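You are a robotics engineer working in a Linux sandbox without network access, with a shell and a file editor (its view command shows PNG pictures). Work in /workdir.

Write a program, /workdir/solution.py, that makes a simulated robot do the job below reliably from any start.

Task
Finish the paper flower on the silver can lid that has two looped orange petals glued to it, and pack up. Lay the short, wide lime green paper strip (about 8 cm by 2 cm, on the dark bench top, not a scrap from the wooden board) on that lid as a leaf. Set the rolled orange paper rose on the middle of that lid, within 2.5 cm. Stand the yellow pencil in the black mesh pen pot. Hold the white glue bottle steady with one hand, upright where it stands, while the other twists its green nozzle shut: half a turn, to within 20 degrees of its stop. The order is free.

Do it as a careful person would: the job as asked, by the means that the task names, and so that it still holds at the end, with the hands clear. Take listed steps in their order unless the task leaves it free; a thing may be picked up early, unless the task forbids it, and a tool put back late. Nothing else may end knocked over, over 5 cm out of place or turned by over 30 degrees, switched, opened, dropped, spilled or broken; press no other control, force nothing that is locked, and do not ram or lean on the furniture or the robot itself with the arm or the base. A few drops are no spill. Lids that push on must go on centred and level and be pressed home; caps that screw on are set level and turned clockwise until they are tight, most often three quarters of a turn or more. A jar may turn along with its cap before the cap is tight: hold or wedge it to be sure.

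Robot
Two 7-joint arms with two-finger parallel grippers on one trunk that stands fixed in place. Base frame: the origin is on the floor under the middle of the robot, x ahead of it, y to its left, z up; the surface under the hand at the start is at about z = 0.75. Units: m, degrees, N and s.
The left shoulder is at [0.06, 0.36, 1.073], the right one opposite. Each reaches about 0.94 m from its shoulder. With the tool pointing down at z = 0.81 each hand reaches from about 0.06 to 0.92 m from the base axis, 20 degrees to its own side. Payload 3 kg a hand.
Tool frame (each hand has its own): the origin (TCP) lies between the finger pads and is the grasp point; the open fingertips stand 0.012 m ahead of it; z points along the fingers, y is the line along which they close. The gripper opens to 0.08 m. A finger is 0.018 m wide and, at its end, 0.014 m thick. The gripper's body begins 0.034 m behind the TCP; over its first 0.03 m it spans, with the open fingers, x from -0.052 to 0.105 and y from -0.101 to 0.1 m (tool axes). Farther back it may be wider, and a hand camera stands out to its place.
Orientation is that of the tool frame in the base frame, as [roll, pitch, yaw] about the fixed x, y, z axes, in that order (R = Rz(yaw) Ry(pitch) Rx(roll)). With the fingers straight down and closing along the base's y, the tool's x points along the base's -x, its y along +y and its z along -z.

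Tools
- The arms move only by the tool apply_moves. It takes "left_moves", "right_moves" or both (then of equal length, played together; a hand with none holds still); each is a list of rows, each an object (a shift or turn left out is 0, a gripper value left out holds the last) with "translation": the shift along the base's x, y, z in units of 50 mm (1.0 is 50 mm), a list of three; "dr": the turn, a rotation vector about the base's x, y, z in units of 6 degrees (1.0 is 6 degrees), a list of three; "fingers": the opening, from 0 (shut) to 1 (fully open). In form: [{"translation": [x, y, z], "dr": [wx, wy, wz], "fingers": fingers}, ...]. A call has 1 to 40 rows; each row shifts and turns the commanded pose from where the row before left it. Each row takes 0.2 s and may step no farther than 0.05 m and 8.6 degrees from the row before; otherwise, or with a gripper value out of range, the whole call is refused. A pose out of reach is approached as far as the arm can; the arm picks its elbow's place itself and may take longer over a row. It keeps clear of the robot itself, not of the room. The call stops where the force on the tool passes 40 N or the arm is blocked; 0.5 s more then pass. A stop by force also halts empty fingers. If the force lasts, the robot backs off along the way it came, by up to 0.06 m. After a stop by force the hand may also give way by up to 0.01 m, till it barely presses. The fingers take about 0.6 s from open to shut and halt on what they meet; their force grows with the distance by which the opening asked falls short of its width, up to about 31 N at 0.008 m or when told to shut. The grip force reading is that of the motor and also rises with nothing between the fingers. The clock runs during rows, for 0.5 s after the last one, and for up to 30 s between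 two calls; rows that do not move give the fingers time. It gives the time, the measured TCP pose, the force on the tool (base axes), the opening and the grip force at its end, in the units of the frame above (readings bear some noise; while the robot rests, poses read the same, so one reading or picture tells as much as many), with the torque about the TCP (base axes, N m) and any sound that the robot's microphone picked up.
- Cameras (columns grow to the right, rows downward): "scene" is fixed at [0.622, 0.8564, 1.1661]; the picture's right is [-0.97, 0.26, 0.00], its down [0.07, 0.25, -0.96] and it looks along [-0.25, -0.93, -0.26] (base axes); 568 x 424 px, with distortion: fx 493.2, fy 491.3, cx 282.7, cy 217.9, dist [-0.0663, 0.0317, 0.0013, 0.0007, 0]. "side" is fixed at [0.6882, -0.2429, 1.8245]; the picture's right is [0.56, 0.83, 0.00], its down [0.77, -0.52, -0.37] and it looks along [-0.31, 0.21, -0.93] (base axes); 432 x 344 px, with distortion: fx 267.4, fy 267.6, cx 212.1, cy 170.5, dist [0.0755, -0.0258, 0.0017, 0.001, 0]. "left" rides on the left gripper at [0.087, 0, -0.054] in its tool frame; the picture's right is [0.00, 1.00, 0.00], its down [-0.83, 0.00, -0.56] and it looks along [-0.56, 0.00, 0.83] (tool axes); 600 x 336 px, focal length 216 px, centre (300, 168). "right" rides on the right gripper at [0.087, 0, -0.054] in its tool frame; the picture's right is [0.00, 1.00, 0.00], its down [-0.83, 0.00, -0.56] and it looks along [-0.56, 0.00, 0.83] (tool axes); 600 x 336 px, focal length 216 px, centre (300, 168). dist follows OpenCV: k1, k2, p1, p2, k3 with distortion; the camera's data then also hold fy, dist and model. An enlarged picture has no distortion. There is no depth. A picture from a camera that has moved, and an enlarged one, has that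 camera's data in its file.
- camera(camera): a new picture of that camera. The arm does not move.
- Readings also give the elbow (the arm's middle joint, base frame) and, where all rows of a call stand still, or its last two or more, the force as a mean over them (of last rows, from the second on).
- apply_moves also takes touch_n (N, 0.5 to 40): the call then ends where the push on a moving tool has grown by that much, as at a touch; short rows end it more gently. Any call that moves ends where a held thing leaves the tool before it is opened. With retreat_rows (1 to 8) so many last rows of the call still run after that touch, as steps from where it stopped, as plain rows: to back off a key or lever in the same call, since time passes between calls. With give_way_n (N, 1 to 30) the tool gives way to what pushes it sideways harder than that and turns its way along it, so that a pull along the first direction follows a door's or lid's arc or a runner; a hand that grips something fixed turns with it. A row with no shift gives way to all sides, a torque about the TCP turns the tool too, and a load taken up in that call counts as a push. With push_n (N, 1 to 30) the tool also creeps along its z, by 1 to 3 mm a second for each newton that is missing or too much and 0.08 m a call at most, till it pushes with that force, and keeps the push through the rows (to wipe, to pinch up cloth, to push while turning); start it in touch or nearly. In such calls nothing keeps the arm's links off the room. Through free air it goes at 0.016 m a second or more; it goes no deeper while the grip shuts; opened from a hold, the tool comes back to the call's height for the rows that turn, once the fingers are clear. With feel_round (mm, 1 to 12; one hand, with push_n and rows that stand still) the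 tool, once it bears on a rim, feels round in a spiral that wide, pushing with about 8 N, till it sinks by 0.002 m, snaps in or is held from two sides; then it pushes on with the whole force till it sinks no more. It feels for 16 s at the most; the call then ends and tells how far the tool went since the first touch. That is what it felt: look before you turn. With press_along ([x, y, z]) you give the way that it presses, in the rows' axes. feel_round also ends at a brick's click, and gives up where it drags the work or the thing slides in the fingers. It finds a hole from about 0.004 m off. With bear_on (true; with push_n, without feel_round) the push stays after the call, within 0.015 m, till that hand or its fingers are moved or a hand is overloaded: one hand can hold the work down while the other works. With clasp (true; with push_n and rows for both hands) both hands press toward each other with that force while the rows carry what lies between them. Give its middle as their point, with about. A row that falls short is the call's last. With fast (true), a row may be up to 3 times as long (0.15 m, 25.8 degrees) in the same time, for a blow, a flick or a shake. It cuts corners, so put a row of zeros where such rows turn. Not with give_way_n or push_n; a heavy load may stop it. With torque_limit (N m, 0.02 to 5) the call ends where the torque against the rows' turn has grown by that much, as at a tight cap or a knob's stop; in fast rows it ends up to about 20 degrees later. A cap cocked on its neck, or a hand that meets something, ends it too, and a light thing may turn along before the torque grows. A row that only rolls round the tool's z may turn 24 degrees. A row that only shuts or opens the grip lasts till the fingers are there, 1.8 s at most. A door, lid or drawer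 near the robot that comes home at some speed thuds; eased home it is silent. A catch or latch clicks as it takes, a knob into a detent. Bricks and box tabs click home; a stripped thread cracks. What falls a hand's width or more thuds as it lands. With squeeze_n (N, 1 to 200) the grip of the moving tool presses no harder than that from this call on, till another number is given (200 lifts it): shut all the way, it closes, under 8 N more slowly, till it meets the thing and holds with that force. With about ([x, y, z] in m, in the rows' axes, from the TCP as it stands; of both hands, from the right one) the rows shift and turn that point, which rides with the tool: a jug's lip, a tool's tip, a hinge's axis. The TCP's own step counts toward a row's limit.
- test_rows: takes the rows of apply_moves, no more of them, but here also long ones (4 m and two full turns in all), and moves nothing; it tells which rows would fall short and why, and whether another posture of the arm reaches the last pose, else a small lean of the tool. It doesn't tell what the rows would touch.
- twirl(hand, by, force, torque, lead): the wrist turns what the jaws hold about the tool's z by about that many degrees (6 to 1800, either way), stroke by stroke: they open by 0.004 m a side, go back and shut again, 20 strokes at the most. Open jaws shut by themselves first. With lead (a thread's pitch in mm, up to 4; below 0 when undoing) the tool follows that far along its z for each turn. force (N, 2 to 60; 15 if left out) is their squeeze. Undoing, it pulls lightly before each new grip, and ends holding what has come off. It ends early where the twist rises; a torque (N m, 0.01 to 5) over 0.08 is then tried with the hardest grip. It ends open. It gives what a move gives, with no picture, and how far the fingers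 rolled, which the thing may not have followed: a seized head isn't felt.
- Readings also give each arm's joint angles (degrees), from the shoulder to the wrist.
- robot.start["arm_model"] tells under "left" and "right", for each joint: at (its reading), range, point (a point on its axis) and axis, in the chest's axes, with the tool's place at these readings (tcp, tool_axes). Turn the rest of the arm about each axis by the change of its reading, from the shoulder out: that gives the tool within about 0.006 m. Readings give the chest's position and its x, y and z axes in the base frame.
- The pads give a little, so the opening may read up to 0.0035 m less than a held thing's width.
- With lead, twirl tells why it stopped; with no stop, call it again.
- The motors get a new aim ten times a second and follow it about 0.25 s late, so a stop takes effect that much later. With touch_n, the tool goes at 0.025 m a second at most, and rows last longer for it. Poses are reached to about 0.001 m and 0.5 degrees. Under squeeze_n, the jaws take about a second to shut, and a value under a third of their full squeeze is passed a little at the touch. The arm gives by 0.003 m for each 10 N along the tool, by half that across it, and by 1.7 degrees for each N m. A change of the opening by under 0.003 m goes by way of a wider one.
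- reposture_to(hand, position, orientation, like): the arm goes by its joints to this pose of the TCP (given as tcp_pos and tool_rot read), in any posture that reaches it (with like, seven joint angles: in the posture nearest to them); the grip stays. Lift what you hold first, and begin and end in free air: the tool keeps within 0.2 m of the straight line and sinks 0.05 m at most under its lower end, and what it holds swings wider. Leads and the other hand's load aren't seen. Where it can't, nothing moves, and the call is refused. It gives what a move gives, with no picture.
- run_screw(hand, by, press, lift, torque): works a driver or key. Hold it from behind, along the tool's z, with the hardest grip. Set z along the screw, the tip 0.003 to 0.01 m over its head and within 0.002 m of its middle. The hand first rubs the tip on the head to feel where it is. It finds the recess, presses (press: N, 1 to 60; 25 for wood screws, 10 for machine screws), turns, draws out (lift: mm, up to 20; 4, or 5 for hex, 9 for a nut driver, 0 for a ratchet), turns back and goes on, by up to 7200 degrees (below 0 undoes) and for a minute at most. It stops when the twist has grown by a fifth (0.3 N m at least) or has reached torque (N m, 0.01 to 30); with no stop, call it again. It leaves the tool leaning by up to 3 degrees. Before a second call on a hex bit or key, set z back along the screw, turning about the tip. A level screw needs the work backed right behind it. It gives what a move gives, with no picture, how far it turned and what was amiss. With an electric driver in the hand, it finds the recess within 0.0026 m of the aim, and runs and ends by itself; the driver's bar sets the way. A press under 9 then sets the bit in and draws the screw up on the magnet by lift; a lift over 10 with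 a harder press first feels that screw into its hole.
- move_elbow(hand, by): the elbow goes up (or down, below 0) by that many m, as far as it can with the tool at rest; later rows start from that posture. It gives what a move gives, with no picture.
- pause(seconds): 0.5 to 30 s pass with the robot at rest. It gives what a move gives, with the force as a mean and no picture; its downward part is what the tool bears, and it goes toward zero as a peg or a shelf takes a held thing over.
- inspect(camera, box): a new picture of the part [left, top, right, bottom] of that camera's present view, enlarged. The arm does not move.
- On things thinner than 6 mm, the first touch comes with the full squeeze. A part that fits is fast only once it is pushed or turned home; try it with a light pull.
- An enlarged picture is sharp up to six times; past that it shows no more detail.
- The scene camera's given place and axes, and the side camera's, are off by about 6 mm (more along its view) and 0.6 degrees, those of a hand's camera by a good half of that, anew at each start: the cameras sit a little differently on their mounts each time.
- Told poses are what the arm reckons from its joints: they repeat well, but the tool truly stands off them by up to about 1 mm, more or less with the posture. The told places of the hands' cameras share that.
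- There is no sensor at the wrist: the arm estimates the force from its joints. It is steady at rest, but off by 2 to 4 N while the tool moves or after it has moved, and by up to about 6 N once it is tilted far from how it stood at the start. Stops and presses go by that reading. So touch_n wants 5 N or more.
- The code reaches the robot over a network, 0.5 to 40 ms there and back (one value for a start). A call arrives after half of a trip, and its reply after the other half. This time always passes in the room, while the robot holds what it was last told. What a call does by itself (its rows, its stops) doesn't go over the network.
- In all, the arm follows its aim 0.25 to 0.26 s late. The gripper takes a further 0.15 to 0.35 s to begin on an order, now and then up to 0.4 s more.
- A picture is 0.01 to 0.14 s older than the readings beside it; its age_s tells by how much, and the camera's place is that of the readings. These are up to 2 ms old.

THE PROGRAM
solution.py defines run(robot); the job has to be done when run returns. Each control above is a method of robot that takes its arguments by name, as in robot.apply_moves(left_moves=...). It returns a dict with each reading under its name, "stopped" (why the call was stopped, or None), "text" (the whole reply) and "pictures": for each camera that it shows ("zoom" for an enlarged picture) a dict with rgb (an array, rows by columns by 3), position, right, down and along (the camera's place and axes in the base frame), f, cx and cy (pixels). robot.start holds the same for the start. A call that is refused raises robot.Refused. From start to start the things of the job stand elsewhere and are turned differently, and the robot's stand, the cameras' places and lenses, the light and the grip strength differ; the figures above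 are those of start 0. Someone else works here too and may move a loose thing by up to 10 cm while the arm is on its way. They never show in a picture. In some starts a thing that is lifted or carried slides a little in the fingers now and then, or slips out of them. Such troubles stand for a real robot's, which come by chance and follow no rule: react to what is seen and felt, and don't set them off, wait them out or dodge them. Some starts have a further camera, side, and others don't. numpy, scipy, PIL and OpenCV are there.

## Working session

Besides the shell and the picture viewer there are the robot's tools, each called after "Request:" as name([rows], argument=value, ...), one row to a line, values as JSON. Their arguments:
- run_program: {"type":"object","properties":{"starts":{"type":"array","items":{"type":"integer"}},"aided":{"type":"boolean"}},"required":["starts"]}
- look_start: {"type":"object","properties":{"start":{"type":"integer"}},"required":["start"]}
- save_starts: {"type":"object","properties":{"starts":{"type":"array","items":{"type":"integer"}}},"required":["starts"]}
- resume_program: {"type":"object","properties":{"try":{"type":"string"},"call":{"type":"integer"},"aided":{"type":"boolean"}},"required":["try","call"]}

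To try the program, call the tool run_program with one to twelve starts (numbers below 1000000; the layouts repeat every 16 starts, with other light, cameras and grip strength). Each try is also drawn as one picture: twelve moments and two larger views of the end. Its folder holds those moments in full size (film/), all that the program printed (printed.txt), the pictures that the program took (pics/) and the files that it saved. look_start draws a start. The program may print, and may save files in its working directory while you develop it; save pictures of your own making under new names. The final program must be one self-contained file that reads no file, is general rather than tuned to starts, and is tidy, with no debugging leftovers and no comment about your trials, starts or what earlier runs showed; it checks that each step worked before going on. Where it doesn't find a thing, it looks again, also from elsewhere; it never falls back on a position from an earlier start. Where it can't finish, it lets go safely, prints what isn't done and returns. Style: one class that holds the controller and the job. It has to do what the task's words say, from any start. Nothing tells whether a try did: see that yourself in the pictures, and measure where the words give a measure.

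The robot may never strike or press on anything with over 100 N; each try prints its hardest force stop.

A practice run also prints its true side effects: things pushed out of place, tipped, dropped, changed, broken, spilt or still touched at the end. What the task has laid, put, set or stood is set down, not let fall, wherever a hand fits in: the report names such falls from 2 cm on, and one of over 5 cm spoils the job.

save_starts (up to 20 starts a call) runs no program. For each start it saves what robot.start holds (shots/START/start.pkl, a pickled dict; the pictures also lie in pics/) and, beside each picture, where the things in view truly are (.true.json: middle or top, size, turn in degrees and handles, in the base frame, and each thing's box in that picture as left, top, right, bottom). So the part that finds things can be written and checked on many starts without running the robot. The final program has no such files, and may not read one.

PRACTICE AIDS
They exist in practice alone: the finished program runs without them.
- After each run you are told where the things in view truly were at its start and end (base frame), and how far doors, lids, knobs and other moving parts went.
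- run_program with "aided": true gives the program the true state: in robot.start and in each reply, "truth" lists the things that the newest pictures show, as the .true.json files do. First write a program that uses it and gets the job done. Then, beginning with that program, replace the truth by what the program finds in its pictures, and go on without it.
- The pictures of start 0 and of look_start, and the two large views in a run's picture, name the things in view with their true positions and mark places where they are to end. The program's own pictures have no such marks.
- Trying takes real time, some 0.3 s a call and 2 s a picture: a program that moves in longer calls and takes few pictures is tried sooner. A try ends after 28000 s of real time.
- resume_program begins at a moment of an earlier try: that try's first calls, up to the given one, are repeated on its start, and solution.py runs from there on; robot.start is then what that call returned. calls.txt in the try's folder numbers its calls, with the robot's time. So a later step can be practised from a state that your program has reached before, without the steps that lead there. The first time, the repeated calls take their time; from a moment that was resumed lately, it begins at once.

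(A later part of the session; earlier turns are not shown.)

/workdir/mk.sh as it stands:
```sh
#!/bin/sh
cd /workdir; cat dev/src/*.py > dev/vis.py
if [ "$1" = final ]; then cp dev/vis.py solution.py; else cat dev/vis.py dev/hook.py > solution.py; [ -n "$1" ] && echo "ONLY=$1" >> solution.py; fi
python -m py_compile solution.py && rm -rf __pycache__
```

```bash
cd /workdir && cat > solution.py <<'E'
import numpy as np
from scipy.spatial.transform import Rotation
def run(robot):
    def show(tag, r):
        x = robot.camera(camera="right")
        t = [t for t in x.get("truth") or [] if t["name"]=="paper strip" and t["centre"][2]>0.82]
        tcp=np.array(r["right_tcp_pos"]); R=Rotation.from_euler("xyz",r["right_tool_rot"],degrees=True).as_matrix()
        for a in t:
            c=np.array(a["own_corners"]); d=(np.array([c[:2].mean(0),c[2:].mean(0)])-tcp)@R
            print(tag, r["time"], tcp, r["right_tool_rot"][2], r["right_finger_gap"], np.round(d*1000).tolist(), a["lies_open"])
    show("start", robot.start)
    row={"translation":[(0.71-0.3646)/17/0.05,(0.1277-0.119)/17/0.05,0.0028/17/0.05],"dr":[0,0,-114.8/17/6]}
    for n in (3,3,3,3,3,2):
        show("go", robot.apply_moves(right_moves=[row]*n))
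E
```

```text
(no output)
```

Request:
resume_program(try="038_start1210", call=115, aided=true)

```text
start 1210: the program ran to its end; ended at 185 s after 13 calls; force stops 0; side effects: strip lime is still touched; picture: runs/042_start1210/film.png
truly, at the start (base frame, m): paper strip middle [0.43, -0.2, 0.75], its own corners [[0.389, -0.189, 0.75], [0.388, -0.208, 0.75], [0.471, -0.211, 0.75], [0.472, -0.192, 0.75]], 100% lying open; can lid with two petals middle [0.71, -0.119, 0.791], turned -90.0 degrees; paper rose middle [0.665, -0.022, 0.801], turned -175.0 degrees; pencil middle [0.462, 0.033, 0.753], turned 124.0 degrees; pen pot middle [0.275, 0.046, 0.799], turned -10.0 degrees; glue bottle middle [0.49, -0.171, 0.808], turned 56.0 degrees; glue nozzle middle [0.49, -0.171, 0.879], turned to 180.0 degrees (shut 0.0, open 180.0); glue gun switch middle [0.62, 0.445, 0.907], slid to 0.0 (shut 0.0, open 0.012); tassel stand middle [0.722, 0.167, 0.838], turned -90.0 degrees; hot glue stick middle [0.581, 0.438, 0.884], slid to 0.0 (shut 0.0, open 0.044); glue bottle collar middle [0.49, -0.171, 0.861], turned 56.0 degrees; paper scrap middle [0.674, 0.2, 0.79], its own corners [[0.664, 0.207, 0.79], [0.669, 0.194, 0.79], [0.679, 0.186, 0.79], [0.683, 0.212, 0.79]], 100% lying open; paper scrap middle [0.692, 0.175, 0.79], its own corners [[0.684, 0.211, 0.79], [0.673, 0.141, 0.79], [0.698, 0.133, 0.79], [0.714, 0.217, 0.79]], 100% lying open; glue gun middle [0.671, 0.454, 0.838], turned 10.0 degrees; paper scrap middle [0.768, 0.206, 0.79], its own corners [[0.762, 0.226, 0.79], [0.76, 0.191, 0.79], [0.773, 0.18, 0.79], [0.777, 0.228, 0.79]], 100% lying open
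truly, at the end (base frame, m): paper strip middle [0.721, -0.108, 0.922], its own corners [[0.746, -0.081, 0.91], [0.729, -0.071, 0.91], [0.696, -0.13, 0.922], [0.713, -0.14, 0.922]], 93% lying open; can lid with two petals middle [0.71, -0.119, 0.791], turned -90.0 degrees; paper rose middle [0.665, -0.022, 0.801], turned -175.0 degrees; pencil middle [0.263, 0.056, 0.825], turned -35.0 degrees; pen pot middle [0.275, 0.046, 0.799], turned -10.0 degrees; glue bottle middle [0.492, -0.163, 0.808], turned 65.0 degrees; glue nozzle middle [0.492, -0.163, 0.879], turned to 0.0 degrees (shut 0.0, open 180.0); paper petal middle [0.753, -0.116, 0.802], its own corners [[0.735, -0.11, 0.793], [0.738, -0.129, 0.792], [0.769, -0.123, 0.806], [0.766, -0.104, 0.806]], 99% lying open; paper petal middle [0.744, -0.094, 0.801], its own corners [[0.725, -0.094, 0.792], [0.734, -0.111, 0.793], [0.762, -0.094, 0.804], [0.753, -0.078, 0.804]], 100% lying open; ruler middle [0.735, -0.204, 0.791], turned -121.0 degrees; long bamboo stick middle [0.801, -0.058, 0.795], turned -74.0 degrees; paper scrap middle [0.797, -0.061, 0.79], its own corners [[0.782, -0.027, 0.79], [0.8, -0.1, 0.79], [0.816, -0.096, 0.79], [0.79, -0.022, 0.79]], 100% lying open; paper scrap middle [0.817, -0.16, 0.79], its own corners [[0.806, -0.136, 0.79], [0.811, -0.187, 0.79], [0.83, -0.185, 0.79], [0.823, -0.131, 0.79]], 100% lying open; paper scrap middle [0.772, -0.023, 0.79], its own corners [[0.747, 0.011, 0.79], [0.788, -0.063, 0.79], [0.798, -0.056, 0.79], [0.756, 0.017, 0.79]], 100% lying open; zigzag paper strip middle [0.821, -0.175, 0.799], its own corners [[0.786, -0.129, 0.792], [0.774, -0.235, 0.792], [0.862, -0.233, 0.81], [0.833, -0.065, 0.793]], 100% lying open; paper strip middle [0.757, -0.229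, 0.792], its own corners [[0.715, -0.221, 0.792], [0.715, -0.241, 0.792], [0.798, -0.238, 0.793], [0.798, -0.218, 0.792]], 100% lying open
truly, parts that move: glue nozzle turns from 0 (shut) to 180 (open) degrees: 180 at the start, 0 to 180 on the way, 0 at the end; glue gun switch slides from 0 (shut) to 12 (open) mm: 0 at the start, 0 to 0 on the way, 0 at the end; hot glue stick slides from 0 (shut) to 44 (open) mm: 0 at the start, 0 to 0 on the way, 0 at the end
start 178.2 [ 0.3646 -0.1277  0.9372] -95.0 0.0014 [[-1.0, 53.0, 26.0], [-2.0, -16.0, 19.0]] 0.91
go 179.4 [ 0.4256 -0.1264  0.9388] -115.3 0.0014 [[-1.0, 53.0, 26.0], [-2.0, -16.0, 19.0]] 0.95
go 180.6 [ 0.4863 -0.1248  0.9383] -135.5 0.0014 [[-2.0, 53.0, 28.0], [-2.0, -16.0, 19.0]] 0.98
go 181.8 [ 0.547  -0.1235  0.9387] -155.6 0.0014 [[-2.0, 52.0, 29.0], [-3.0, -16.0, 19.0]] 0.94
go 183.1 [ 0.608  -0.1218  0.9393] -176.2 0.0014 [[-2.0, 52.0, 30.0], [-3.0, -16.0, 18.0]] 0.92
go 184.4 [ 0.6695 -0.1207  0.9401] 163.7 0.0014 [[-2.0, 52.0, 30.0], [-3.0, -16.0, 19.0]] 0.92
go 185.4 [ 0.7096 -0.1196  0.9412] 150.0 0.0014 [[-3.0, 52.0, 31.0], [-3.0, -16.0, 19.0]] 0.93
```

```bash
cd /workdir && sed -i 's/for n in (3,3,3,3,3,2):/for n in (17,):/' solution.py && tail -3 solution.py
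```

```text
    row={"translation":[(0.71-0.3646)/17/0.05,(0.1277-0.119)/17/0.05,0.0028/17/0.05],"dr":[0,0,-114.8/17/6]}
    for n in (17,):
        show("go", robot.apply_moves(right_moves=[row]*n))
```

Request:
resume_program(try="038_start1210", call=115, aided=true)

```text
start 1210: the program ran to its end; ended at 182 s after 3 calls; force stops 0; side effects: strip lime is still touched; picture: runs/043_start1210/film.png
truly, at the start (base frame, m): paper strip middle [0.43, -0.2, 0.75], its own corners [[0.389, -0.189, 0.75], [0.388, -0.208, 0.75], [0.471, -0.211, 0.75], [0.472, -0.192, 0.75]], 100% lying open; can lid with two petals middle [0.71, -0.119, 0.791], turned -90.0 degrees; paper rose middle [0.665, -0.022, 0.801], turned -175.0 degrees; pencil middle [0.462, 0.033, 0.753], turned 124.0 degrees; pen pot middle [0.275, 0.046, 0.799], turned -10.0 degrees; glue bottle middle [0.49, -0.171, 0.808], turned 56.0 degrees; glue nozzle middle [0.49, -0.171, 0.879], turned to 180.0 degrees (shut 0.0, open 180.0); glue gun switch middle [0.62, 0.445, 0.907], slid to 0.0 (shut 0.0, open 0.012); tassel stand middle [0.722, 0.167, 0.838], turned -90.0 degrees; hot glue stick middle [0.581, 0.438, 0.884], slid to 0.0 (shut 0.0, open 0.044); glue bottle collar middle [0.49, -0.171, 0.861], turned 56.0 degrees; paper scrap middle [0.674, 0.2, 0.79], its own corners [[0.664, 0.207, 0.79], [0.669, 0.194, 0.79], [0.679, 0.186, 0.79], [0.683, 0.212, 0.79]], 100% lying open; paper scrap middle [0.692, 0.175, 0.79], its own corners [[0.684, 0.211, 0.79], [0.673, 0.141, 0.79], [0.698, 0.133, 0.79], [0.714, 0.217, 0.79]], 100% lying open; glue gun middle [0.671, 0.454, 0.838], turned 10.0 degrees; paper scrap middle [0.768, 0.206, 0.79], its own corners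 [[0.762, 0.226, 0.79], [0.76, 0.191, 0.79], [0.773, 0.18, 0.79], [0.777, 0.228, 0.79]], 100% lying open
truly, at the end (base frame, m): paper strip middle [0.721, -0.107, 0.921], its own corners [[0.746, -0.08, 0.909], [0.729, -0.071, 0.909], [0.697, -0.13, 0.922], [0.714, -0.139, 0.922]], 93% lying open; can lid with two petals middle [0.71, -0.119, 0.791], turned -90.0 degrees; paper rose middle [0.665, -0.022, 0.801], turned -175.0 degrees; pencil middle [0.263, 0.056, 0.825], turned -35.0 degrees; pen pot middle [0.275, 0.046, 0.799], turned -10.0 degrees; glue bottle middle [0.492, -0.163, 0.808], turned 65.0 degrees; glue nozzle middle [0.492, -0.163, 0.879], turned to 0.0 degrees (shut 0.0, open 180.0); paper petal middle [0.753, -0.116, 0.802], its own corners [[0.735, -0.11, 0.793], [0.738, -0.129, 0.792], [0.769, -0.123, 0.806], [0.766, -0.104, 0.806]], 99% lying open; paper petal middle [0.744, -0.094, 0.801], its own corners [[0.725, -0.094, 0.792], [0.734, -0.111, 0.793], [0.762, -0.094, 0.804], [0.753, -0.078, 0.804]], 100% lying open; ruler middle [0.735, -0.204, 0.791], turned -121.0 degrees; long bamboo stick middle [0.801, -0.058, 0.795], turned -74.0 degrees; paper scrap middle [0.797, -0.061, 0.79], its own corners [[0.782, -0.027, 0.79], [0.8, -0.1, 0.79], [0.816, -0.096, 0.79], [0.79, -0.022, 0.79]], 100% lying open; paper scrap middle [0.772, -0.023, 0.79], its own corners [[0.747, 0.011, 0.79], [0.788, -0.063, 0.79], [0.798, -0.056, 0.79], [0.756, 0.017, 0.79]], 100% lying open; paper scrap middle [0.817, -0.16, 0.79], its own corners [[0.806, -0.136, 0.79], [0.811, -0.187, 0.79], [0.83, -0.185, 0.79], [0.823, -0.131, 0.79]], 100% lying open; zigzag paper strip middle [0.821, -0.175, 0.799], its own corners [[0.786, -0.129, 0.792], [0.774, -0.235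, 0.792], [0.862, -0.233, 0.81], [0.833, -0.065, 0.793]], 100% lying open; paper strip middle [0.757, -0.229, 0.792], its own corners [[0.715, -0.221, 0.792], [0.715, -0.241, 0.792], [0.798, -0.238, 0.793], [0.798, -0.218, 0.792]], 100% lying open
truly, parts that move: glue nozzle turns from 0 (shut) to 180 (open) degrees: 180 at the start, 0 to 180 on the way, 0 at the end; glue gun switch slides from 0 (shut) to 12 (open) mm: 0 at the start, 0 to 0 on the way, 0 at the end; hot glue stick slides from 0 (shut) to 44 (open) mm: 0 at the start, 0 to 0 on the way, 0 at the end
start 178.2 [ 0.3646 -0.1277  0.9372] -95.0 0.0014 [[-1.0, 53.0, 26.0], [-2.0, -16.0, 19.0]] 0.91
go 182.2 [ 0.7098 -0.1188  0.9406] 150.2 0.0014 [[-3.0, 51.0, 32.0], [-4.0, -16.0, 19.0]] 0.93
```

```bash
cd /workdir && ./mk.sh final && md5sum solution.py dev/final_371d.py
```

```text
371d9e3d3d1d26959e8ede0648e00aa8  solution.py
371d9e3d3d1d26959e8ede0648e00aa8  dev/final_371d.py
```

Request:
run_program(starts=[2306,2307,2308,2309,2310,2311,2312,2313,2314,2315,2316,2317])

```text
start 2306: the program ran to its end; ended at 257 s after 167 calls; force stops 1, the hardest at 40 N; side effects: none; picture: runs/044_start2306/film.png
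truly, at the start (base frame, m): paper strip middle [0.43, -0.2, 0.75], its own corners [[0.389, -0.189, 0.75], [0.388, -0.209, 0.75], [0.471, -0.211, 0.75], [0.472, -0.192, 0.75]], 100% lying open; can lid with two petals middle [0.709, -0.119, 0.791], turned -90.0 degrees; paper rose middle [0.68, 0.054, 0.801], turned 28.0 degrees; pencil middle [0.27, -0.063, 0.753], turned -51.0 degrees; pen pot middle [0.288, 0.283, 0.799], turned -166.0 degrees; glue bottle middle [0.564, 0.01, 0.808], turned -102.0 degrees; glue nozzle middle [0.564, 0.01, 0.879], turned to 180.0 degrees (shut 0.0, open 180.0); glue gun switch middle [0.621, 0.445, 0.907], slid to 0.0 (shut 0.0, open 0.012); hot glue stick middle [0.581, 0.438, 0.884], slid to 0.0 (shut 0.0, open 0.044); glue bottle collar middle [0.564, 0.01, 0.861], turned -102.0 degrees; tassel stand middle [0.722, 0.167, 0.838], turned -90.0 degrees; glue gun middle [0.671, 0.454, 0.838], turned 10.0 degrees; glue gun trigger middle [0.666, 0.453, 0.849], slid to -0.0 (shut 0.0, open 0.01); paper sheet middle [0.62, -0.22, 0.751], its own corners [[0.59, -0.108, 0.75], [0.567, -0.329, 0.751], [0.654, -0.335, 0.751], [0.671, -0.109, 0.75]], 100% lying open; paper scrap middle [0.674, 0.2, 0.79], its own corners [[0.664, 0.206, 0.79], [0.669, 0.194, 0.79], [0.679, 0.186, 0.79], [0.683, 0.212, 0.79]], 100% lying open; paper scrap middle [0.692, 0.175, 0.79], its own corners [[0.684, 0.211, 0.79], [0.673, 0.141, 0.79], [0.698, 0.133, 0.79], [0.714, 0.217, 0.79]], 100% lying open
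truly, at the end (base frame, m): paper strip middle [0.697, -0.129, 0.792], its own corners [[0.711, -0.091, 0.792], [0.692, -0.089, 0.792], [0.683, -0.162, 0.792], [0.702, -0.165, 0.792]], 100% lying open; can lid with two petals middle [0.709, -0.119, 0.791], turned -90.0 degrees; paper rose middle [0.711, -0.12, 0.803], turned -13.0 degrees; pencil middle [0.277, 0.294, 0.824], turned -47.0 degrees; pen pot middle [0.288, 0.283, 0.799], turned -166.0 degrees; glue bottle middle [0.563, 0.009, 0.808], turned -102.0 degrees; glue nozzle middle [0.563, 0.009, 0.879], turned to 0.0 degrees (shut 0.0, open 180.0); water bowl middle [0.34, 0.61, 0.778], turned -90.0 degrees; hot glue stick middle [0.581, 0.438, 0.884], slid to 0.0 (shut 0.0, open 0.044)
truly, parts that move: glue nozzle turns from 0 (shut) to 180 (open) degrees: 180 at the start, -0 to 180 on the way, 0 at the end; glue gun switch slides from 0 (shut) to 12 (open) mm: 0 at the start, 0 to 0 on the way, 0 at the end; hot glue stick slides from 0 (shut) to 44 (open) mm: 0 at the start, 0 to 0 on the way, 0 at the end; glue gun trigger slides from 0 (shut) to 10 (open) mm: -0 at the start, -0 to -0 on the way, -0 at the end
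Could not yet twist the glue nozzle shut: no hand has a clear way there
Could not yet stand the pencil in the pot: stopped in row 1 (right hand): the force on the tool passed its limit at 40 N (the readings are from after the stop); the commanded pose is now the measured one
All done.

start 2307: the program ran to its end; ended at 210 s after 140 calls; force stops 0; side effects: none; picture: runs/044_start2307/film.png
truly, at the start (base frame, m): paper strip middle [0.43, -0.2, 0.75], its own corners [[0.389, -0.189, 0.75], [0.388, -0.209, 0.75], [0.471, -0.211, 0.75], [0.472, -0.192, 0.75]], 100% lying open; can lid with two petals middle [0.709, -0.119, 0.791], turned -90.0 degrees; paper rose middle [0.652, 0.076, 0.801], turned -97.0 degrees; pencil middle [0.46, -0.064, 0.753], turned 117.0 degrees; pen pot middle [0.255, 0.073, 0.799], turned -28.0 degrees; glue bottle middle [0.234, -0.074, 0.808], turned -73.0 degrees; glue nozzle middle [0.234, -0.074, 0.879], turned to 180.0 degrees (shut 0.0, open 180.0); tassel stand middle [0.722, 0.167, 0.838], turned -90.0 degrees; hot glue stick middle [0.581, 0.438, 0.884], slid to 0.0 (shut 0.0, open 0.044); glue gun switch middle [0.621, 0.445, 0.907], slid to 0.0 (shut 0.0, open 0.012); paper scrap middle [0.674, 0.2, 0.79], its own corners [[0.664, 0.206, 0.79], [0.669, 0.194, 0.79], [0.679, 0.186, 0.79], [0.683, 0.212, 0.79]], 100% lying open; paper scrap middle [0.692, 0.175, 0.79], its own corners [[0.684, 0.211, 0.79], [0.673, 0.141, 0.79], [0.698, 0.133, 0.79], [0.714, 0.217, 0.79]], 100% lying open; glue bottle collar middle [0.234, -0.074, 0.861], turned -73.0 degrees; glue gun middle [0.671, 0.454, 0.838], turned 10.0 degrees; paper scrap middle [0.768, 0.206, 0.79], its own corners [[0.763,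 0.226, 0.79], [0.76, 0.191, 0.79], [0.773, 0.18, 0.79], [0.778, 0.228, 0.79]], 100% lying open; wiping cloth middle [0.699, 0.253, 0.751], its own corners [[0.626, 0.317, 0.752], [0.641, 0.18, 0.752], [0.769, 0.189, 0.751], [0.753, 0.327, 0.752]], 100% lying open
truly, at the end (base frame, m): paper strip middle [0.696, -0.135, 0.793], its own corners [[0.71, -0.097, 0.792], [0.69, -0.095, 0.792], [0.683, -0.169, 0.791], [0.702, -0.17, 0.791]], 99% lying open; can lid with two petals middle [0.71, -0.119, 0.791], turned -90.0 degrees; paper rose middle [0.712, -0.118, 0.803], turned -108.0 degrees; pencil middle [0.242, 0.079, 0.823], turned 166.0 degrees; pen pot middle [0.255, 0.073, 0.799], turned -28.0 degrees; glue bottle middle [0.234, -0.073, 0.808], turned -64.0 degrees; glue nozzle middle [0.234, -0.073, 0.879], turned to 0.0 degrees (shut 0.0, open 180.0); hot glue stick middle [0.581, 0.438, 0.884], slid to 0.0 (shut 0.0, open 0.044)
truly, parts that move: glue nozzle turns from 0 (shut) to 180 (open) degrees: 180 at the start, -0 to 180 on the way, 0 at the end; hot glue stick slides from 0 (shut) to 44 (open) mm: 0 at the start, 0 to 0 on the way, 0 at the end; glue gun switch slides from 0 (shut) to 12 (open) mm: 0 at the start, 0 to 0 on the way, 0 at the end; glue gun trigger slides from 0 (shut) to 10 (open) mm: -0 at the start, -0 to -0 on the way, -0 at the end
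All done.

start 2308: the program ran to its end; ended at 245 s after 157 calls; force stops 0; side effects: none; picture: runs/044_start2308/film.png
truly, at the start (base frame, m): paper strip middle [0.429, -0.2, 0.75], its own corners [[0.387, -0.194, 0.75], [0.388, -0.213, 0.75], [0.471, -0.207, 0.75], [0.47, -0.188, 0.75]], 100% lying open; can lid with two petals middle [0.709, -0.119, 0.791], turned -90.0 degrees; paper rose middle [0.685, 0.063, 0.801], turned 128.0 degrees; pencil middle [0.294, -0.046, 0.753], turned -160.0 degrees; pen pot middle [0.459, 0.274, 0.799], turned -68.0 degrees; glue bottle middle [0.446, -0.226, 0.808], turned -118.0 degrees; glue nozzle middle [0.446, -0.226, 0.879], turned to 180.0 degrees (shut 0.0, open 180.0); glue bottle collar middle [0.446, -0.226, 0.861], turned -118.0 degrees; tassel stand middle [0.722, 0.167, 0.838], turned -90.0 degrees; paper scrap middle [0.674, 0.2, 0.79], its own corners [[0.664, 0.206, 0.79], [0.669, 0.194, 0.79], [0.679, 0.186, 0.79], [0.683, 0.212, 0.79]], 100% lying open; paper scrap middle [0.692, 0.175, 0.79], its own corners [[0.684, 0.211, 0.79], [0.673, 0.141, 0.79], [0.698, 0.133, 0.79], [0.714, 0.217, 0.79]], 100% lying open; glue gun switch middle [0.621, 0.445, 0.907], slid to 0.0 (shut 0.0, open 0.012); hot glue stick middle [0.581, 0.438, 0.884], slid to 0.0 (shut 0.0, open 0.044)
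truly, at the end (base frame, m): paper strip middle [0.697, -0.133, 0.793], its own corners [[0.711, -0.095, 0.792], [0.691, -0.094, 0.792], [0.684, -0.165, 0.792], [0.703, -0.168, 0.792]], 97% lying open; can lid with two petals middle [0.71, -0.119, 0.791], turned -90.0 degrees; paper rose middle [0.71, -0.119, 0.803], turned 116.0 degrees; pencil middle [0.454, 0.288, 0.824], turned -68.0 degrees; pen pot middle [0.459, 0.274, 0.799], turned -68.0 degrees; glue bottle middle [0.448, -0.235, 0.808], turned -109.0 degrees; glue nozzle middle [0.448, -0.235, 0.879], turned to 0.0 degrees (shut 0.0, open 180.0); water bowl middle [0.34, 0.61, 0.778], turned -90.0 degrees; hot glue stick middle [0.581, 0.438, 0.884], slid to 0.0 (shut 0.0, open 0.044); glue gun switch middle [0.621, 0.445, 0.907], slid to 0.0 (shut 0.0, open 0.012)
truly, parts that move: glue nozzle turns from 0 (shut) to 180 (open) degrees: 180 at the start, 0 to 180 on the way, 0 at the end; glue gun switch slides from 0 (shut) to 12 (open) mm: 0 at the start, 0 to 0 on the way, 0 at the end; hot glue stick slides from 0 (shut) to 44 (open) mm: 0 at the start, 0 to 0 on the way, 0 at the end; glue gun trigger slides from 0 (shut) to 10 (open) mm: -0 at the start, -0 to -0 on the way, -0 at the end
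All done.

start 2309: the program ran to its end; ended at 245 s after 157 calls; force stops 0; side effects: none; picture: runs/044_start2309/film.png
truly, at the start (base frame, m): paper strip middle [0.48, -0.15, 0.75], its own corners [[0.439, -0.139, 0.75], [0.438, -0.158, 0.75], [0.521, -0.161, 0.75], [0.522, -0.142, 0.75]], 100% lying open; can lid with two petals middle [0.76, -0.069, 0.791], turned -90.0 degrees; paper rose middle [0.717, 0.041, 0.801], turned -18.0 degrees; pencil middle [0.349, -0.005, 0.753], turned 121.0 degrees; pen pot middle [0.382, 0.156, 0.799], turned -142.0 degrees; glue bottle middle [0.522, -0.021, 0.808], turned 34.0 degrees; glue nozzle middle [0.522, -0.021, 0.879], turned to 180.0 degrees (shut 0.0, open 180.0); glue gun switch middle [0.67, 0.495, 0.907], slid to 0.0 (shut 0.0, open 0.012); hot glue stick middle [0.631, 0.488, 0.884], slid to 0.0 (shut 0.0, open 0.044); glue bottle collar middle [0.522, -0.021, 0.861], turned 34.0 degrees; tassel stand middle [0.772, 0.217, 0.838], turned -90.0 degrees; paper scrap middle [0.724, 0.25, 0.79], its own corners [[0.714, 0.257, 0.79], [0.719, 0.244, 0.79], [0.729, 0.236, 0.79], [0.733, 0.262, 0.79]], 100% lying open; paper scrap middle [0.742, 0.225, 0.79], its own corners [[0.734, 0.261, 0.79], [0.723, 0.191, 0.79], [0.748, 0.183, 0.79], [0.764, 0.267, 0.79]], 100% lying open; glue gun middle [0.721, 0.504, 0.838], turned 10.0 degrees; paper sheet middle [0.67, -0.17, 0.751], its own corners [[0.64, -0.058, 0.75], [0.617, -0.279, 0.751], [0.704, -0.285, 0.751], [0.721, -0.058, 0.75]], 100% lying open; glue gun trigger middle [0.716, 0.503, 0.849], slid to -0.0 (shut 0.0, open 0.01)
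truly, at the end (base frame, m): paper strip middle [0.742, -0.079, 0.793], its own corners [[0.77, -0.051, 0.792], [0.753, -0.041, 0.792], [0.715, -0.104, 0.791], [0.732, -0.114, 0.791]], 100% lying open; can lid with two petals middle [0.76, -0.069, 0.791], turned -90.0 degrees; paper rose middle [0.761, -0.07, 0.803], turned 0.0 degrees; pencil middle [0.367, 0.161, 0.825], turned -23.0 degrees; pen pot middle [0.382, 0.156, 0.799], turned -142.0 degrees; glue bottle middle [0.522, -0.021, 0.808], turned 34.0 degrees; glue nozzle middle [0.522, -0.021, 0.879], turned to 0.0 degrees (shut 0.0, open 180.0)
truly, parts that move: glue nozzle turns from 0 (shut) to 180 (open) degrees: 180 at the start, -0 to 180 on the way, 0 at the end; glue gun switch slides from 0 (shut) to 12 (open) mm: 0 at the start, 0 to 0 on the way, 0 at the end; hot glue stick slides from 0 (shut) to 44 (open) mm: 0 at the start, 0 to 0 on the way, 0 at the end; glue gun trigger slides from 0 (shut) to 10 (open) mm: -0 at the start, -0 to -0 on the way, -0 at the end
Could not yet twist the glue nozzle shut: no hand has a clear way there
All done.

start 2310: the program ran to its end; ended at 221 s after 140 calls; force stops 0; side effects: none; picture: runs/044_start2310/film.png
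truly, at the start (base frame, m): paper strip middle [0.43, -0.25, 0.75], its own corners [[0.389, -0.239, 0.75], [0.388, -0.258, 0.75], [0.471, -0.261, 0.75], [0.472, -0.242, 0.75]], 100% lying open; can lid with two petals middle [0.71, -0.169, 0.791], turned -90.0 degrees; paper rose middle [0.649, -0.075, 0.801], turned -8.0 degrees; pencil middle [0.274, -0.07, 0.753], turned 134.0 degrees; pen pot middle [0.314, 0.097, 0.799], turned 135.0 degrees; glue bottle middle [0.497, 0.008, 0.808], turned -107.0 degrees; glue nozzle middle [0.497, 0.008, 0.879], turned to 180.0 degrees (shut 0.0, open 180.0); ruler middle [0.735, -0.254, 0.791], turned -121.0 degrees; glue gun switch middle [0.62, 0.395, 0.907], slid to 0.0 (shut 0.0, open 0.012); paper strip middle [0.757, -0.279, 0.792], its own corners [[0.715, -0.271, 0.792], [0.715, -0.291, 0.792], [0.798, -0.288, 0.793], [0.798, -0.268, 0.792]], 100% lying open; hot glue stick middle [0.581, 0.388, 0.884], slid to 0.0 (shut 0.0, open 0.044); paper petal middle [0.753, -0.166, 0.802], its own corners [[0.735, -0.16, 0.793], [0.738, -0.179, 0.792], [0.769, -0.173, 0.806], [0.766, -0.154, 0.806]], 99% lying open; paper sheet middle [0.62, -0.27, 0.751], its own corners [[0.59, -0.158, 0.75], [0.567, -0.379, 0.751], [0.654, -0.385, 0.751], [0.671, -0.158, 0.75]], 100% lying open; paper petal middle [0.744, -0.144, 0.801], its own corners [[0.725, -0.144, 0.792], [0.734, -0.161, 0.793], [0.762, -0.144, 0.804], [0.753, -0.128, 0.804]], 100% lying open; glue bottle collar middle [0.497, 0.008, 0.861], turned -107.0 degrees; paper strip middle [0.78, -0.314, 0.792], its own corners [[0.802, -0.277, 0.79], [0.744, -0.337, 0.794], [0.758, -0.35, 0.794], [0.816, -0.291, 0.79]], 100% lying open
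truly, at the end (base frame, m): paper strip middle [0.693, -0.174, 0.792], its own corners [[0.72, -0.144, 0.792], [0.703, -0.135, 0.792], [0.668, -0.201, 0.792], [0.686, -0.21, 0.792]], 100% lying open; can lid with two petals middle [0.71, -0.169, 0.791], turned -90.0 degrees; paper rose middle [0.713, -0.168, 0.803], turned -19.0 degrees; pencil middle [0.299, 0.102, 0.825], turned -15.0 degrees; pen pot middle [0.314, 0.097, 0.799], turned 135.0 degrees; glue bottle middle [0.497, 0.008, 0.808], turned -108.0 degrees; glue nozzle middle [0.497, 0.008, 0.879], turned to 0.0 degrees (shut 0.0, open 180.0); water bowl middle [0.34, 0.56, 0.778], turned -90.0 degrees
truly, parts that move: glue nozzle turns from 0 (shut) to 180 (open) degrees: 180 at the start, -0 to 180 on the way, 0 at the end; glue gun switch slides from 0 (shut) to 12 (open) mm: 0 at the start, 0 to 0 on the way, 0 at the end; hot glue stick slides from 0 (shut) to 44 (open) mm: 0 at the start, 0 to 0 on the way, 0 at the end; glue gun trigger slides from 0 (shut) to 10 (open) mm: -0 at the start, -0 to -0 on the way, -0 at the end
All done.

start 2311: the program ran to its end; ended at 274 s after 177 calls; force stops 0; side effects: none; picture: runs/044_start2311/film.png
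truly, at the start (base frame, m): paper strip middle [0.48, -0.25, 0.75], its own corners [[0.439, -0.239, 0.75], [0.438, -0.259, 0.75], [0.521, -0.261, 0.75], [0.522, -0.242, 0.75]], 100% lying open; can lid with two petals middle [0.759, -0.169, 0.791], turned -90.0 degrees; paper rose middle [0.749, -0.027, 0.801], turned 71.0 degrees; pencil middle [0.308, -0.189, 0.753], turned -120.0 degrees; pen pot middle [0.354, 0.195, 0.799], turned -133.0 degrees; glue bottle middle [0.613, 0.009, 0.808], turned 162.0 degrees; glue nozzle middle [0.613, 0.009, 0.879], turned to 180.0 degrees (shut 0.0, open 180.0); glue bottle collar middle [0.613, 0.009, 0.861], turned 162.0 degrees; hot glue stick middle [0.631, 0.388, 0.884], slid to 0.0 (shut 0.0, open 0.044); ruler middle [0.785, -0.254, 0.791], turned -121.0 degrees; glue gun switch middle [0.671, 0.395, 0.907], slid to 0.0 (shut 0.0, open 0.012); paper petal middle [0.803, -0.166, 0.802], its own corners [[0.785, -0.16, 0.793], [0.788, -0.179, 0.792], [0.819, -0.173, 0.806], [0.816, -0.154, 0.806]], 99% lying open; paper petal middle [0.794, -0.144, 0.801], its own corners [[0.775, -0.144, 0.792], [0.784, -0.161, 0.793], [0.812, -0.144, 0.804], [0.803, -0.128, 0.804]], 100% lying open; paper sheet middle [0.67, -0.27, 0.751], its own corners [[0.64, -0.158, 0.75], [0.617, -0.379, 0.751], [0.704, -0.385, 0.751], [0.721, -0.159, 0.75]], 100% lying open; paper strip middle [0.807, -0.28, 0.792], its own corners [[0.765, -0.271, 0.792], [0.765, -0.291, 0.792], [0.848, -0.288, 0.793], [0.848, -0.268, 0.792]], 100% lying open; paper sheet middle [0.683, -0.099, 0.75], its own corners [[0.666, -0.063, 0.75], [0.648, -0.139, 0.75], [0.702, -0.12, 0.75], [0.716, -0.074, 0.75]], 100% lying open
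truly, at the end (base frame, m): paper strip middle [0.738, -0.181, 0.793], its own corners [[0.766, -0.153, 0.792], [0.749, -0.144, 0.792], [0.712, -0.207, 0.791], [0.729, -0.217, 0.791]], 100% lying open; can lid with two petals middle [0.76, -0.169, 0.791], turned -90.0 degrees; paper rose middle [0.761, -0.167, 0.803], turned 38.0 degrees; pencil middle [0.347, 0.209, 0.825], turned -60.0 degrees; pen pot middle [0.354, 0.195, 0.799], turned -133.0 degrees; glue bottle middle [0.613, 0.009, 0.808], turned 161.0 degrees; glue nozzle middle [0.613, 0.009, 0.879], turned to 0.0 degrees (shut 0.0, open 180.0); water bowl middle [0.39, 0.56, 0.778], turned -90.0 degrees
truly, parts that move: glue nozzle turns from 0 (shut) to 180 (open) degrees: 180 at the start, -0 to 180 on the way, 0 at the end; hot glue stick slides from 0 (shut) to 44 (open) mm: 0 at the start, 0 to 0 on the way, 0 at the end; glue gun switch slides from 0 (shut) to 12 (open) mm: 0 at the start, 0 to 0 on the way, 0 at the end; glue gun trigger slides from 0 (shut) to 10 (open) mm: -0 at the start, -0 to -0 on the way, -0 at the end
Could not yet set the rose on the lid: stopped in row 8 (right hand): the held thing left the tool; the commanded pose is now the measured one
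All done.

start 2312: the program ran to its end; ended at 209 s after 140 calls; force stops 0; side effects: none; picture: runs/044_start2312/film.png
truly, at the start (base frame, m): paper strip middle [0.43, -0.15, 0.75], its own corners [[0.389, -0.139, 0.75], [0.388, -0.158, 0.75], [0.471, -0.161, 0.75], [0.472, -0.142, 0.75]], 100% lying open; can lid with two petals middle [0.71, -0.069, 0.791], turned -90.0 degrees; paper rose middle [0.693, 0.087, 0.801], turned 75.0 degrees; pencil middle [0.336, 0.06, 0.753], turned 138.0 degrees; pen pot middle [0.428, 0.304, 0.799], turned 82.0 degrees; glue bottle middle [0.582, 0.056, 0.808], turned 43.0 degrees; glue nozzle middle [0.582, 0.056, 0.879], turned to 180.0 degrees (shut 0.0, open 180.0); glue bottle collar middle [0.582, 0.056, 0.861], turned 43.0 degrees; glue gun switch middle [0.62, 0.495, 0.907], slid to 0.0 (shut 0.0, open 0.012); hot glue stick middle [0.581, 0.488, 0.884], slid to 0.0 (shut 0.0, open 0.044); paper petal middle [0.744, -0.044, 0.801], its own corners [[0.725, -0.044, 0.792], [0.734, -0.061, 0.793], [0.762, -0.044, 0.804], [0.753, -0.028, 0.804]], 100% lying open; paper petal middle [0.753, -0.066, 0.802], its own corners [[0.735, -0.06, 0.793], [0.738, -0.079, 0.792], [0.769, -0.073, 0.806], [0.766, -0.054, 0.806]], 99% lying open; paper sheet middle [0.62, -0.17, 0.751], its own corners [[0.59, -0.058, 0.75], [0.567, -0.279, 0.751], [0.654, -0.285, 0.751], [0.671, -0.058, 0.75]], 100% lying open; ruler middle [0.735, -0.154, 0.791], turned -121.0 degrees; paper sheet middle [0.633, 0.001, 0.75], its own corners [[0.616, 0.038, 0.75], [0.598, -0.039, 0.75], [0.652, -0.02, 0.75], [0.666, 0.026, 0.75]], 100% lying open; glue gun middle [0.671, 0.504, 0.838], turned 10.0 degrees
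truly, at the end (base frame, m): paper strip middle [0.691, -0.076, 0.793], its own corners [[0.666, -0.102, 0.791], [0.683, -0.112, 0.792], [0.718, -0.047, 0.792], [0.701, -0.038, 0.792]], 100% lying open; can lid with two petals middle [0.71, -0.069, 0.791], turned -90.0 degrees; paper rose middle [0.713, -0.068, 0.803], turned 35.0 degrees; pencil middle [0.422, 0.318, 0.825], turned -66.0 degrees; pen pot middle [0.428, 0.304, 0.799], turned 82.0 degrees; glue bottle middle [0.583, 0.055, 0.808], turned 31.0 degrees; glue nozzle middle [0.583, 0.055, 0.879], turned to 0.0 degrees (shut 0.0, open 180.0); hot glue stick middle [0.581, 0.488, 0.884], slid to 0.0 (shut 0.0, open 0.044); water bowl middle [0.34, 0.66, 0.778], turned -90.0 degrees
truly, parts that move: glue nozzle turns from 0 (shut) to 180 (open) degrees: 180 at the start, -0 to 180 on the way, 0 at the end; glue gun switch slides from 0 (shut) to 12 (open) mm: 0 at the start, 0 to 0 on the way, 0 at the end; hot glue stick slides from 0 (shut) to 44 (open) mm: 0 at the start, 0 to 0 on the way, 0 at the end; glue gun trigger slides from 0 (shut) to 10 (open) mm: -0 at the start, -0 to -0 on the way, -0 at the end
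All done.

start 2313: the program ran to its end; ended at 218 s after 138 calls; force stops 0; side effects: none; picture: runs/044_start2313/film.png
truly, at the start (base frame, m): paper strip middle [0.48, -0.2, 0.75], its own corners [[0.439, -0.189, 0.75], [0.438, -0.209, 0.75], [0.521, -0.211, 0.75], [0.522, -0.192, 0.75]], 100% lying open; can lid with two petals middle [0.759, -0.119, 0.791], turned -90.0 degrees; paper rose middle [0.745, 0.02, 0.801], turned 82.0 degrees; pencil middle [0.362, -0.076, 0.753], turned -18.0 degrees; pen pot middle [0.334, 0.079, 0.799], turned -10.0 degrees; glue bottle middle [0.557, -0.141, 0.808], turned -146.0 degrees; glue nozzle middle [0.557, -0.141, 0.879], turned to 180.0 degrees (shut 0.0, open 180.0); glue bottle collar middle [0.557, -0.141, 0.861], turned -146.0 degrees; tassel stand middle [0.772, 0.167, 0.838], turned -90.0 degrees
truly, at the end (base frame, m): paper strip middle [0.736, -0.111, 0.792], its own corners [[0.716, -0.08, 0.791], [0.703, -0.094, 0.791], [0.757, -0.144, 0.792], [0.77, -0.13, 0.792]], 100% lying open; can lid with two petals middle [0.76, -0.119, 0.791], turned -90.0 degrees; paper rose middle [0.762, -0.118, 0.803], turned 71.0 degrees; pencil middle [0.322, 0.087, 0.823], turned 135.0 degrees; pen pot middle [0.334, 0.079, 0.799], turned -10.0 degrees; glue bottle middle [0.557, -0.142, 0.808], turned -137.0 degrees; glue nozzle middle [0.557, -0.142, 0.879], turned to 0.0 degrees (shut 0.0, open 180.0); water bowl middle [0.39, 0.61, 0.778], turned -90.0 degrees
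truly, parts that move: glue nozzle turns from 0 (shut) to 180 (open) degrees: 180 at the start, -0 to 180 on the way, 0 at the end; hot glue stick slides from 0 (shut) to 44 (open) mm: 0 at the start, 0 to 0 on the way, 0 at the end; glue gun switch slides from 0 (shut) to 12 (open) mm: 0 at the start, 0 to 0 on the way, 0 at the end; glue gun trigger slides from 0 (shut) to 10 (open) mm: -0 at the start, -0 to -0 on the way, -0 at the end
All done.

start 2314: the program ran to its end; ended at 293 s after 191 calls; force stops 0; side effects: none; picture: runs/044_start2314/film.png
truly, at the start (base frame, m): paper strip middle [0.43, -0.2, 0.75], its own corners [[0.389, -0.189, 0.75], [0.388, -0.208, 0.75], [0.471, -0.211, 0.75], [0.472, -0.192, 0.75]], 100% lying open; can lid with two petals middle [0.71, -0.119, 0.791], turned -90.0 degrees; paper rose middle [0.665, -0.022, 0.801], turned -175.0 degrees; pencil middle [0.462, 0.033, 0.753], turned 124.0 degrees; pen pot middle [0.275, 0.046, 0.799], turned -10.0 degrees; glue bottle middle [0.49, -0.171, 0.808], turned 56.0 degrees; glue nozzle middle [0.49, -0.171, 0.879], turned to 180.0 degrees (shut 0.0, open 180.0); glue bottle collar middle [0.49, -0.171, 0.861], turned 56.0 degrees
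truly, at the end (base frame, m): paper strip middle [0.7, -0.116, 0.793], its own corners [[0.691, -0.145, 0.8], [0.711, -0.146, 0.799], [0.704, -0.079, 0.792], [0.685, -0.084, 0.793]], 86% lying open; can lid with two petals middle [0.714, -0.117, 0.791], turned -89.0 degrees; paper rose middle [0.717, -0.118, 0.804], turned -155.0 degrees; pencil middle [0.259, 0.05, 0.825], turned -22.0 degrees; pen pot middle [0.275, 0.046, 0.799], turned -10.0 degrees; glue bottle middle [0.489, -0.164, 0.808], turned 65.0 degrees; glue nozzle middle [0.489, -0.164, 0.879], turned to 0.0 degrees (shut 0.0, open 180.0); water bowl middle [0.34, 0.61, 0.778], turned -90.0 degrees; hot glue stick middle [0.581, 0.438, 0.884], slid to 0.0 (shut 0.0, open 0.044)
truly, parts that move: glue nozzle turns from 0 (shut) to 180 (open) degrees: 180 at the start, -0 to 180 on the way, 0 at the end; hot glue stick slides from 0 (shut) to 44 (open) mm: 0 at the start, 0 to 0 on the way, 0 at the end; glue gun switch slides from 0 (shut) to 12 (open) mm: 0 at the start, 0 to 0 on the way, 0 at the end
Could not yet lay the strip on the lid: the strip slipped out of the fingers
All done.

start 2315: the program ran to its end; ended at 204 s after 138 calls; force stops 0; side effects: none; picture: runs/044_start2315/film.png
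truly, at the start (base frame, m): paper strip middle [0.48, -0.2, 0.75], its own corners [[0.439, -0.189, 0.75], [0.438, -0.209, 0.75], [0.521, -0.211, 0.75], [0.522, -0.192, 0.75]], 100% lying open; can lid with two petals middle [0.759, -0.119, 0.791], turned -90.0 degrees; paper rose middle [0.694, 0.043, 0.801], turned -65.0 degrees; pencil middle [0.46, -0.025, 0.753], turned -95.0 degrees; pen pot middle [0.409, 0.241, 0.799], turned 177.0 degrees; glue bottle middle [0.549, -0.117, 0.808], turned -109.0 degrees; glue nozzle middle [0.549, -0.117, 0.879], turned to 180.0 degrees (shut 0.0, open 180.0); glue bottle collar middle [0.549, -0.117, 0.861], turned -109.0 degrees; tassel stand middle [0.772, 0.167, 0.838], turned -90.0 degrees; paper scrap middle [0.724, 0.2, 0.79], its own corners [[0.714, 0.206, 0.79], [0.719, 0.194, 0.79], [0.729, 0.186, 0.79], [0.733, 0.212, 0.79]], 100% lying open; paper scrap middle [0.742, 0.175, 0.79], its own corners [[0.734, 0.211, 0.79], [0.723, 0.141, 0.79], [0.748, 0.133, 0.79], [0.764, 0.216, 0.79]], 100% lying open; glue gun switch middle [0.671, 0.445, 0.907], slid to 0.0 (shut 0.0, open 0.012); paper basket middle [0.872, 0.148, 0.832], turned -110.0 degrees; hot glue stick middle [0.631, 0.438, 0.884], slid to 0.0 (shut 0.0, open 0.044); paper scrap middle [0.818, 0.206, 0.79], its own corners [[0.813, 0.226, 0.79], [0.81, 0.191, 0.79], [0.823, 0.18, 0.79], [0.828, 0.228, 0.79]], 100% lying open; paper sheet middle [0.67, -0.22, 0.751], its own corners [[0.64, -0.108, 0.75], [0.617, -0.329, 0.751], [0.704, -0.335, 0.751], [0.721, -0.109, 0.75]], 100% lying open
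truly, at the end (base frame, m): paper strip middle [0.743, -0.118, 0.792], its own corners [[0.727, -0.085, 0.792], [0.713, -0.098, 0.792], [0.762, -0.153, 0.792], [0.776, -0.14, 0.792]], 100% lying open; can lid with two petals middle [0.76, -0.119, 0.791], turned -90.0 degrees; paper rose middle [0.762, -0.12, 0.803], turned -77.0 degrees; pencil middle [0.395, 0.249, 0.825], turned -38.0 degrees; pen pot middle [0.409, 0.241, 0.799], turned 177.0 degrees; glue bottle middle [0.549, -0.117, 0.808], turned -109.0 degrees; glue nozzle middle [0.549, -0.117, 0.879], turned to 0.0 degrees (shut 0.0, open 180.0); water bowl middle [0.39, 0.61, 0.778], turned -90.0 degrees
truly, parts that move: glue nozzle turns from 0 (shut) to 180 (open) degrees: 180 at the start, -0 to 180 on the way, 0 at the end; glue gun switch slides from 0 (shut) to 12 (open) mm: 0 at the start, 0 to 0 on the way, 0 at the end; hot glue stick slides from 0 (shut) to 44 (open) mm: 0 at the start, 0 to 0 on the way, 0 at the end; glue gun trigger slides from 0 (shut) to 10 (open) mm: -0 at the start, -0 to -0 on the way, -0 at the end
All done.

start 2316: the program ran to its end; ended at 241 s after 155 calls; force stops 0; side effects: none; picture: runs/044_start2316/film.png
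truly, at the start (base frame, m): paper strip middle [0.43, -0.2, 0.75], its own corners [[0.389, -0.189, 0.75], [0.388, -0.209, 0.75], [0.471, -0.211, 0.75], [0.472, -0.192, 0.75]], 100% lying open; can lid with two petals middle [0.709, -0.119, 0.791], turned -90.0 degrees; paper rose middle [0.641, 0.051, 0.801], turned -130.0 degrees; pencil middle [0.407, -0.114, 0.753], turned -34.0 degrees; pen pot middle [0.464, 0.27, 0.799], turned -93.0 degrees; glue bottle middle [0.349, 0.087, 0.808], turned 118.0 degrees; glue nozzle middle [0.349, 0.087, 0.879], turned to 180.0 degrees (shut 0.0, open 180.0); hot glue stick middle [0.581, 0.438, 0.884], slid to 0.0 (shut 0.0, open 0.044); glue gun switch middle [0.621, 0.445, 0.907], slid to 0.0 (shut 0.0, open 0.012); glue bottle collar middle [0.349, 0.087, 0.861], turned 118.0 degrees; paper scrap middle [0.674, 0.2, 0.79], its own corners [[0.664, 0.206, 0.79], [0.669, 0.194, 0.79], [0.679, 0.186, 0.79], [0.683, 0.212, 0.79]], 100% lying open; glue gun middle [0.671, 0.454, 0.838], turned 10.0 degrees; tassel stand middle [0.722, 0.167, 0.838], turned -90.0 degrees; glue gun trigger middle [0.666, 0.453, 0.849], slid to -0.0 (shut 0.0, open 0.01); paper scrap middle [0.692, 0.175, 0.79], its own corners [[0.684, 0.211, 0.79], [0.673, 0.141, 0.79], [0.698, 0.133, 0.79], [0.714, 0.217, 0.79]], 100% lying open; wiping cloth middle [0.699, 0.253, 0.751], its own corners [[0.626, 0.317, 0.752], [0.641, 0.18, 0.752], [0.769, 0.189, 0.751], [0.753, 0.327, 0.752]], 100% lying open
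truly, at the end (base frame, m): paper strip middle [0.691, -0.128, 0.792], its own corners [[0.717, -0.099, 0.792], [0.7, -0.09, 0.792], [0.667, -0.154, 0.794], [0.685, -0.162, 0.794]], 96% lying open; can lid with two petals middle [0.71, -0.119, 0.791], turned -90.0 degrees; paper rose middle [0.712, -0.119, 0.803], turned -141.0 degrees; pencil middle [0.456, 0.281, 0.823], turned 121.0 degrees; pen pot middle [0.464, 0.27, 0.799], turned -93.0 degrees; glue bottle middle [0.349, 0.086, 0.808], turned 117.0 degrees; glue nozzle middle [0.349, 0.086, 0.879], turned to 0.0 degrees (shut 0.0, open 180.0); water bowl middle [0.34, 0.61, 0.778], turned -90.0 degrees; hot glue stick middle [0.581, 0.438, 0.884], slid to 0.0 (shut 0.0, open 0.044)
truly, parts that move: glue nozzle turns from 0 (shut) to 180 (open) degrees: 180 at the start, -0 to 180 on the way, 0 at the end; hot glue stick slides from 0 (shut) to 44 (open) mm: 0 at the start, 0 to 0 on the way, 0 at the end; glue gun switch slides from 0 (shut) to 12 (open) mm: 0 at the start, 0 to 0 on the way, 0 at the end; glue gun trigger slides from 0 (shut) to 10 (open) mm: -0 at the start, -0 to -0 on the way, -0 at the end
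Could not yet lay the strip on the lid: the pinch missed the strip
All done.

start 2317: the program ran to its end; ended at 213 s after 140 calls; force stops 0; side effects: none; picture: runs/044_start2317/film.png
truly, at the start (base frame, m): paper strip middle [0.43, -0.2, 0.75], its own corners [[0.389, -0.189, 0.75], [0.388, -0.209, 0.75], [0.471, -0.211, 0.75], [0.472, -0.192, 0.75]], 100% lying open; can lid with two petals middle [0.709, -0.119, 0.791], turned -90.0 degrees; paper rose middle [0.678, 0.07, 0.801], turned -50.0 degrees; pencil middle [0.394, -0.102, 0.753], turned -81.0 degrees; pen pot middle [0.422, 0.356, 0.799], turned 95.0 degrees; glue bottle middle [0.307, 0.121, 0.808], turned 88.0 degrees; glue nozzle middle [0.307, 0.121, 0.879], turned to 180.0 degrees (shut 0.0, open 180.0); glue gun switch middle [0.621, 0.445, 0.907], slid to 0.0 (shut 0.0, open 0.012); hot glue stick middle [0.581, 0.438, 0.884], slid to 0.0 (shut 0.0, open 0.044); glue gun middle [0.671, 0.454, 0.838], turned 10.0 degrees; glue gun trigger middle [0.666, 0.453, 0.849], slid to -0.0 (shut 0.0, open 0.01); battery pack middle [0.65, 0.45, 0.761], turned 10.0 degrees; glue bottle collar middle [0.307, 0.121, 0.861], turned 88.0 degrees; sponge middle [0.525, 0.65, 0.766]; paper scrap middle [0.674, 0.2, 0.79], its own corners [[0.664, 0.206, 0.79], [0.669, 0.194, 0.79], [0.679, 0.186, 0.79], [0.683, 0.212, 0.79]], 100% lying open; water bowl middle [0.34, 0.61, 0.778], turned -90.0 degrees
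truly, at the end (base frame, m): paper strip middle [0.696, -0.133, 0.793], its own corners [[0.709, -0.095, 0.792], [0.689, -0.094, 0.792], [0.683, -0.167, 0.792], [0.702, -0.169, 0.792]], 100% lying open; can lid with two petals middle [0.71, -0.119, 0.791], turned -90.0 degrees; paper rose middle [0.71, -0.117, 0.803], turned -61.0 degrees; pencil middle [0.408, 0.362, 0.825], turned -27.0 degrees; pen pot middle [0.422, 0.356, 0.799], turned 95.0 degrees; glue bottle middle [0.307, 0.12, 0.808], turned 87.0 degrees; glue nozzle middle [0.307, 0.12, 0.879], turned to 0.0 degrees (shut 0.0, open 180.0); water bowl middle [0.34, 0.61, 0.778], turned -90.0 degrees; hot glue stick middle [0.581, 0.438, 0.884], slid to 0.0 (shut 0.0, open 0.044); glue gun switch middle [0.621, 0.445, 0.907], slid to 0.0 (shut 0.0, open 0.012)
truly, parts that move: glue nozzle turns from 0 (shut) to 180 (open) degrees: 180 at the start, -0 to 180 on the way, 0 at the end; glue gun switch slides from 0 (shut) to 12 (open) mm: 0 at the start, 0 to 0 on the way, 0 at the end; hot glue stick slides from 0 (shut) to 44 (open) mm: 0 at the start, 0 to 0 on the way, 0 at the end; glue gun trigger slides from 0 (shut) to 10 (open) mm: -0 at the start, -0 to -0 on the way, -0 at the end
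All done.
```

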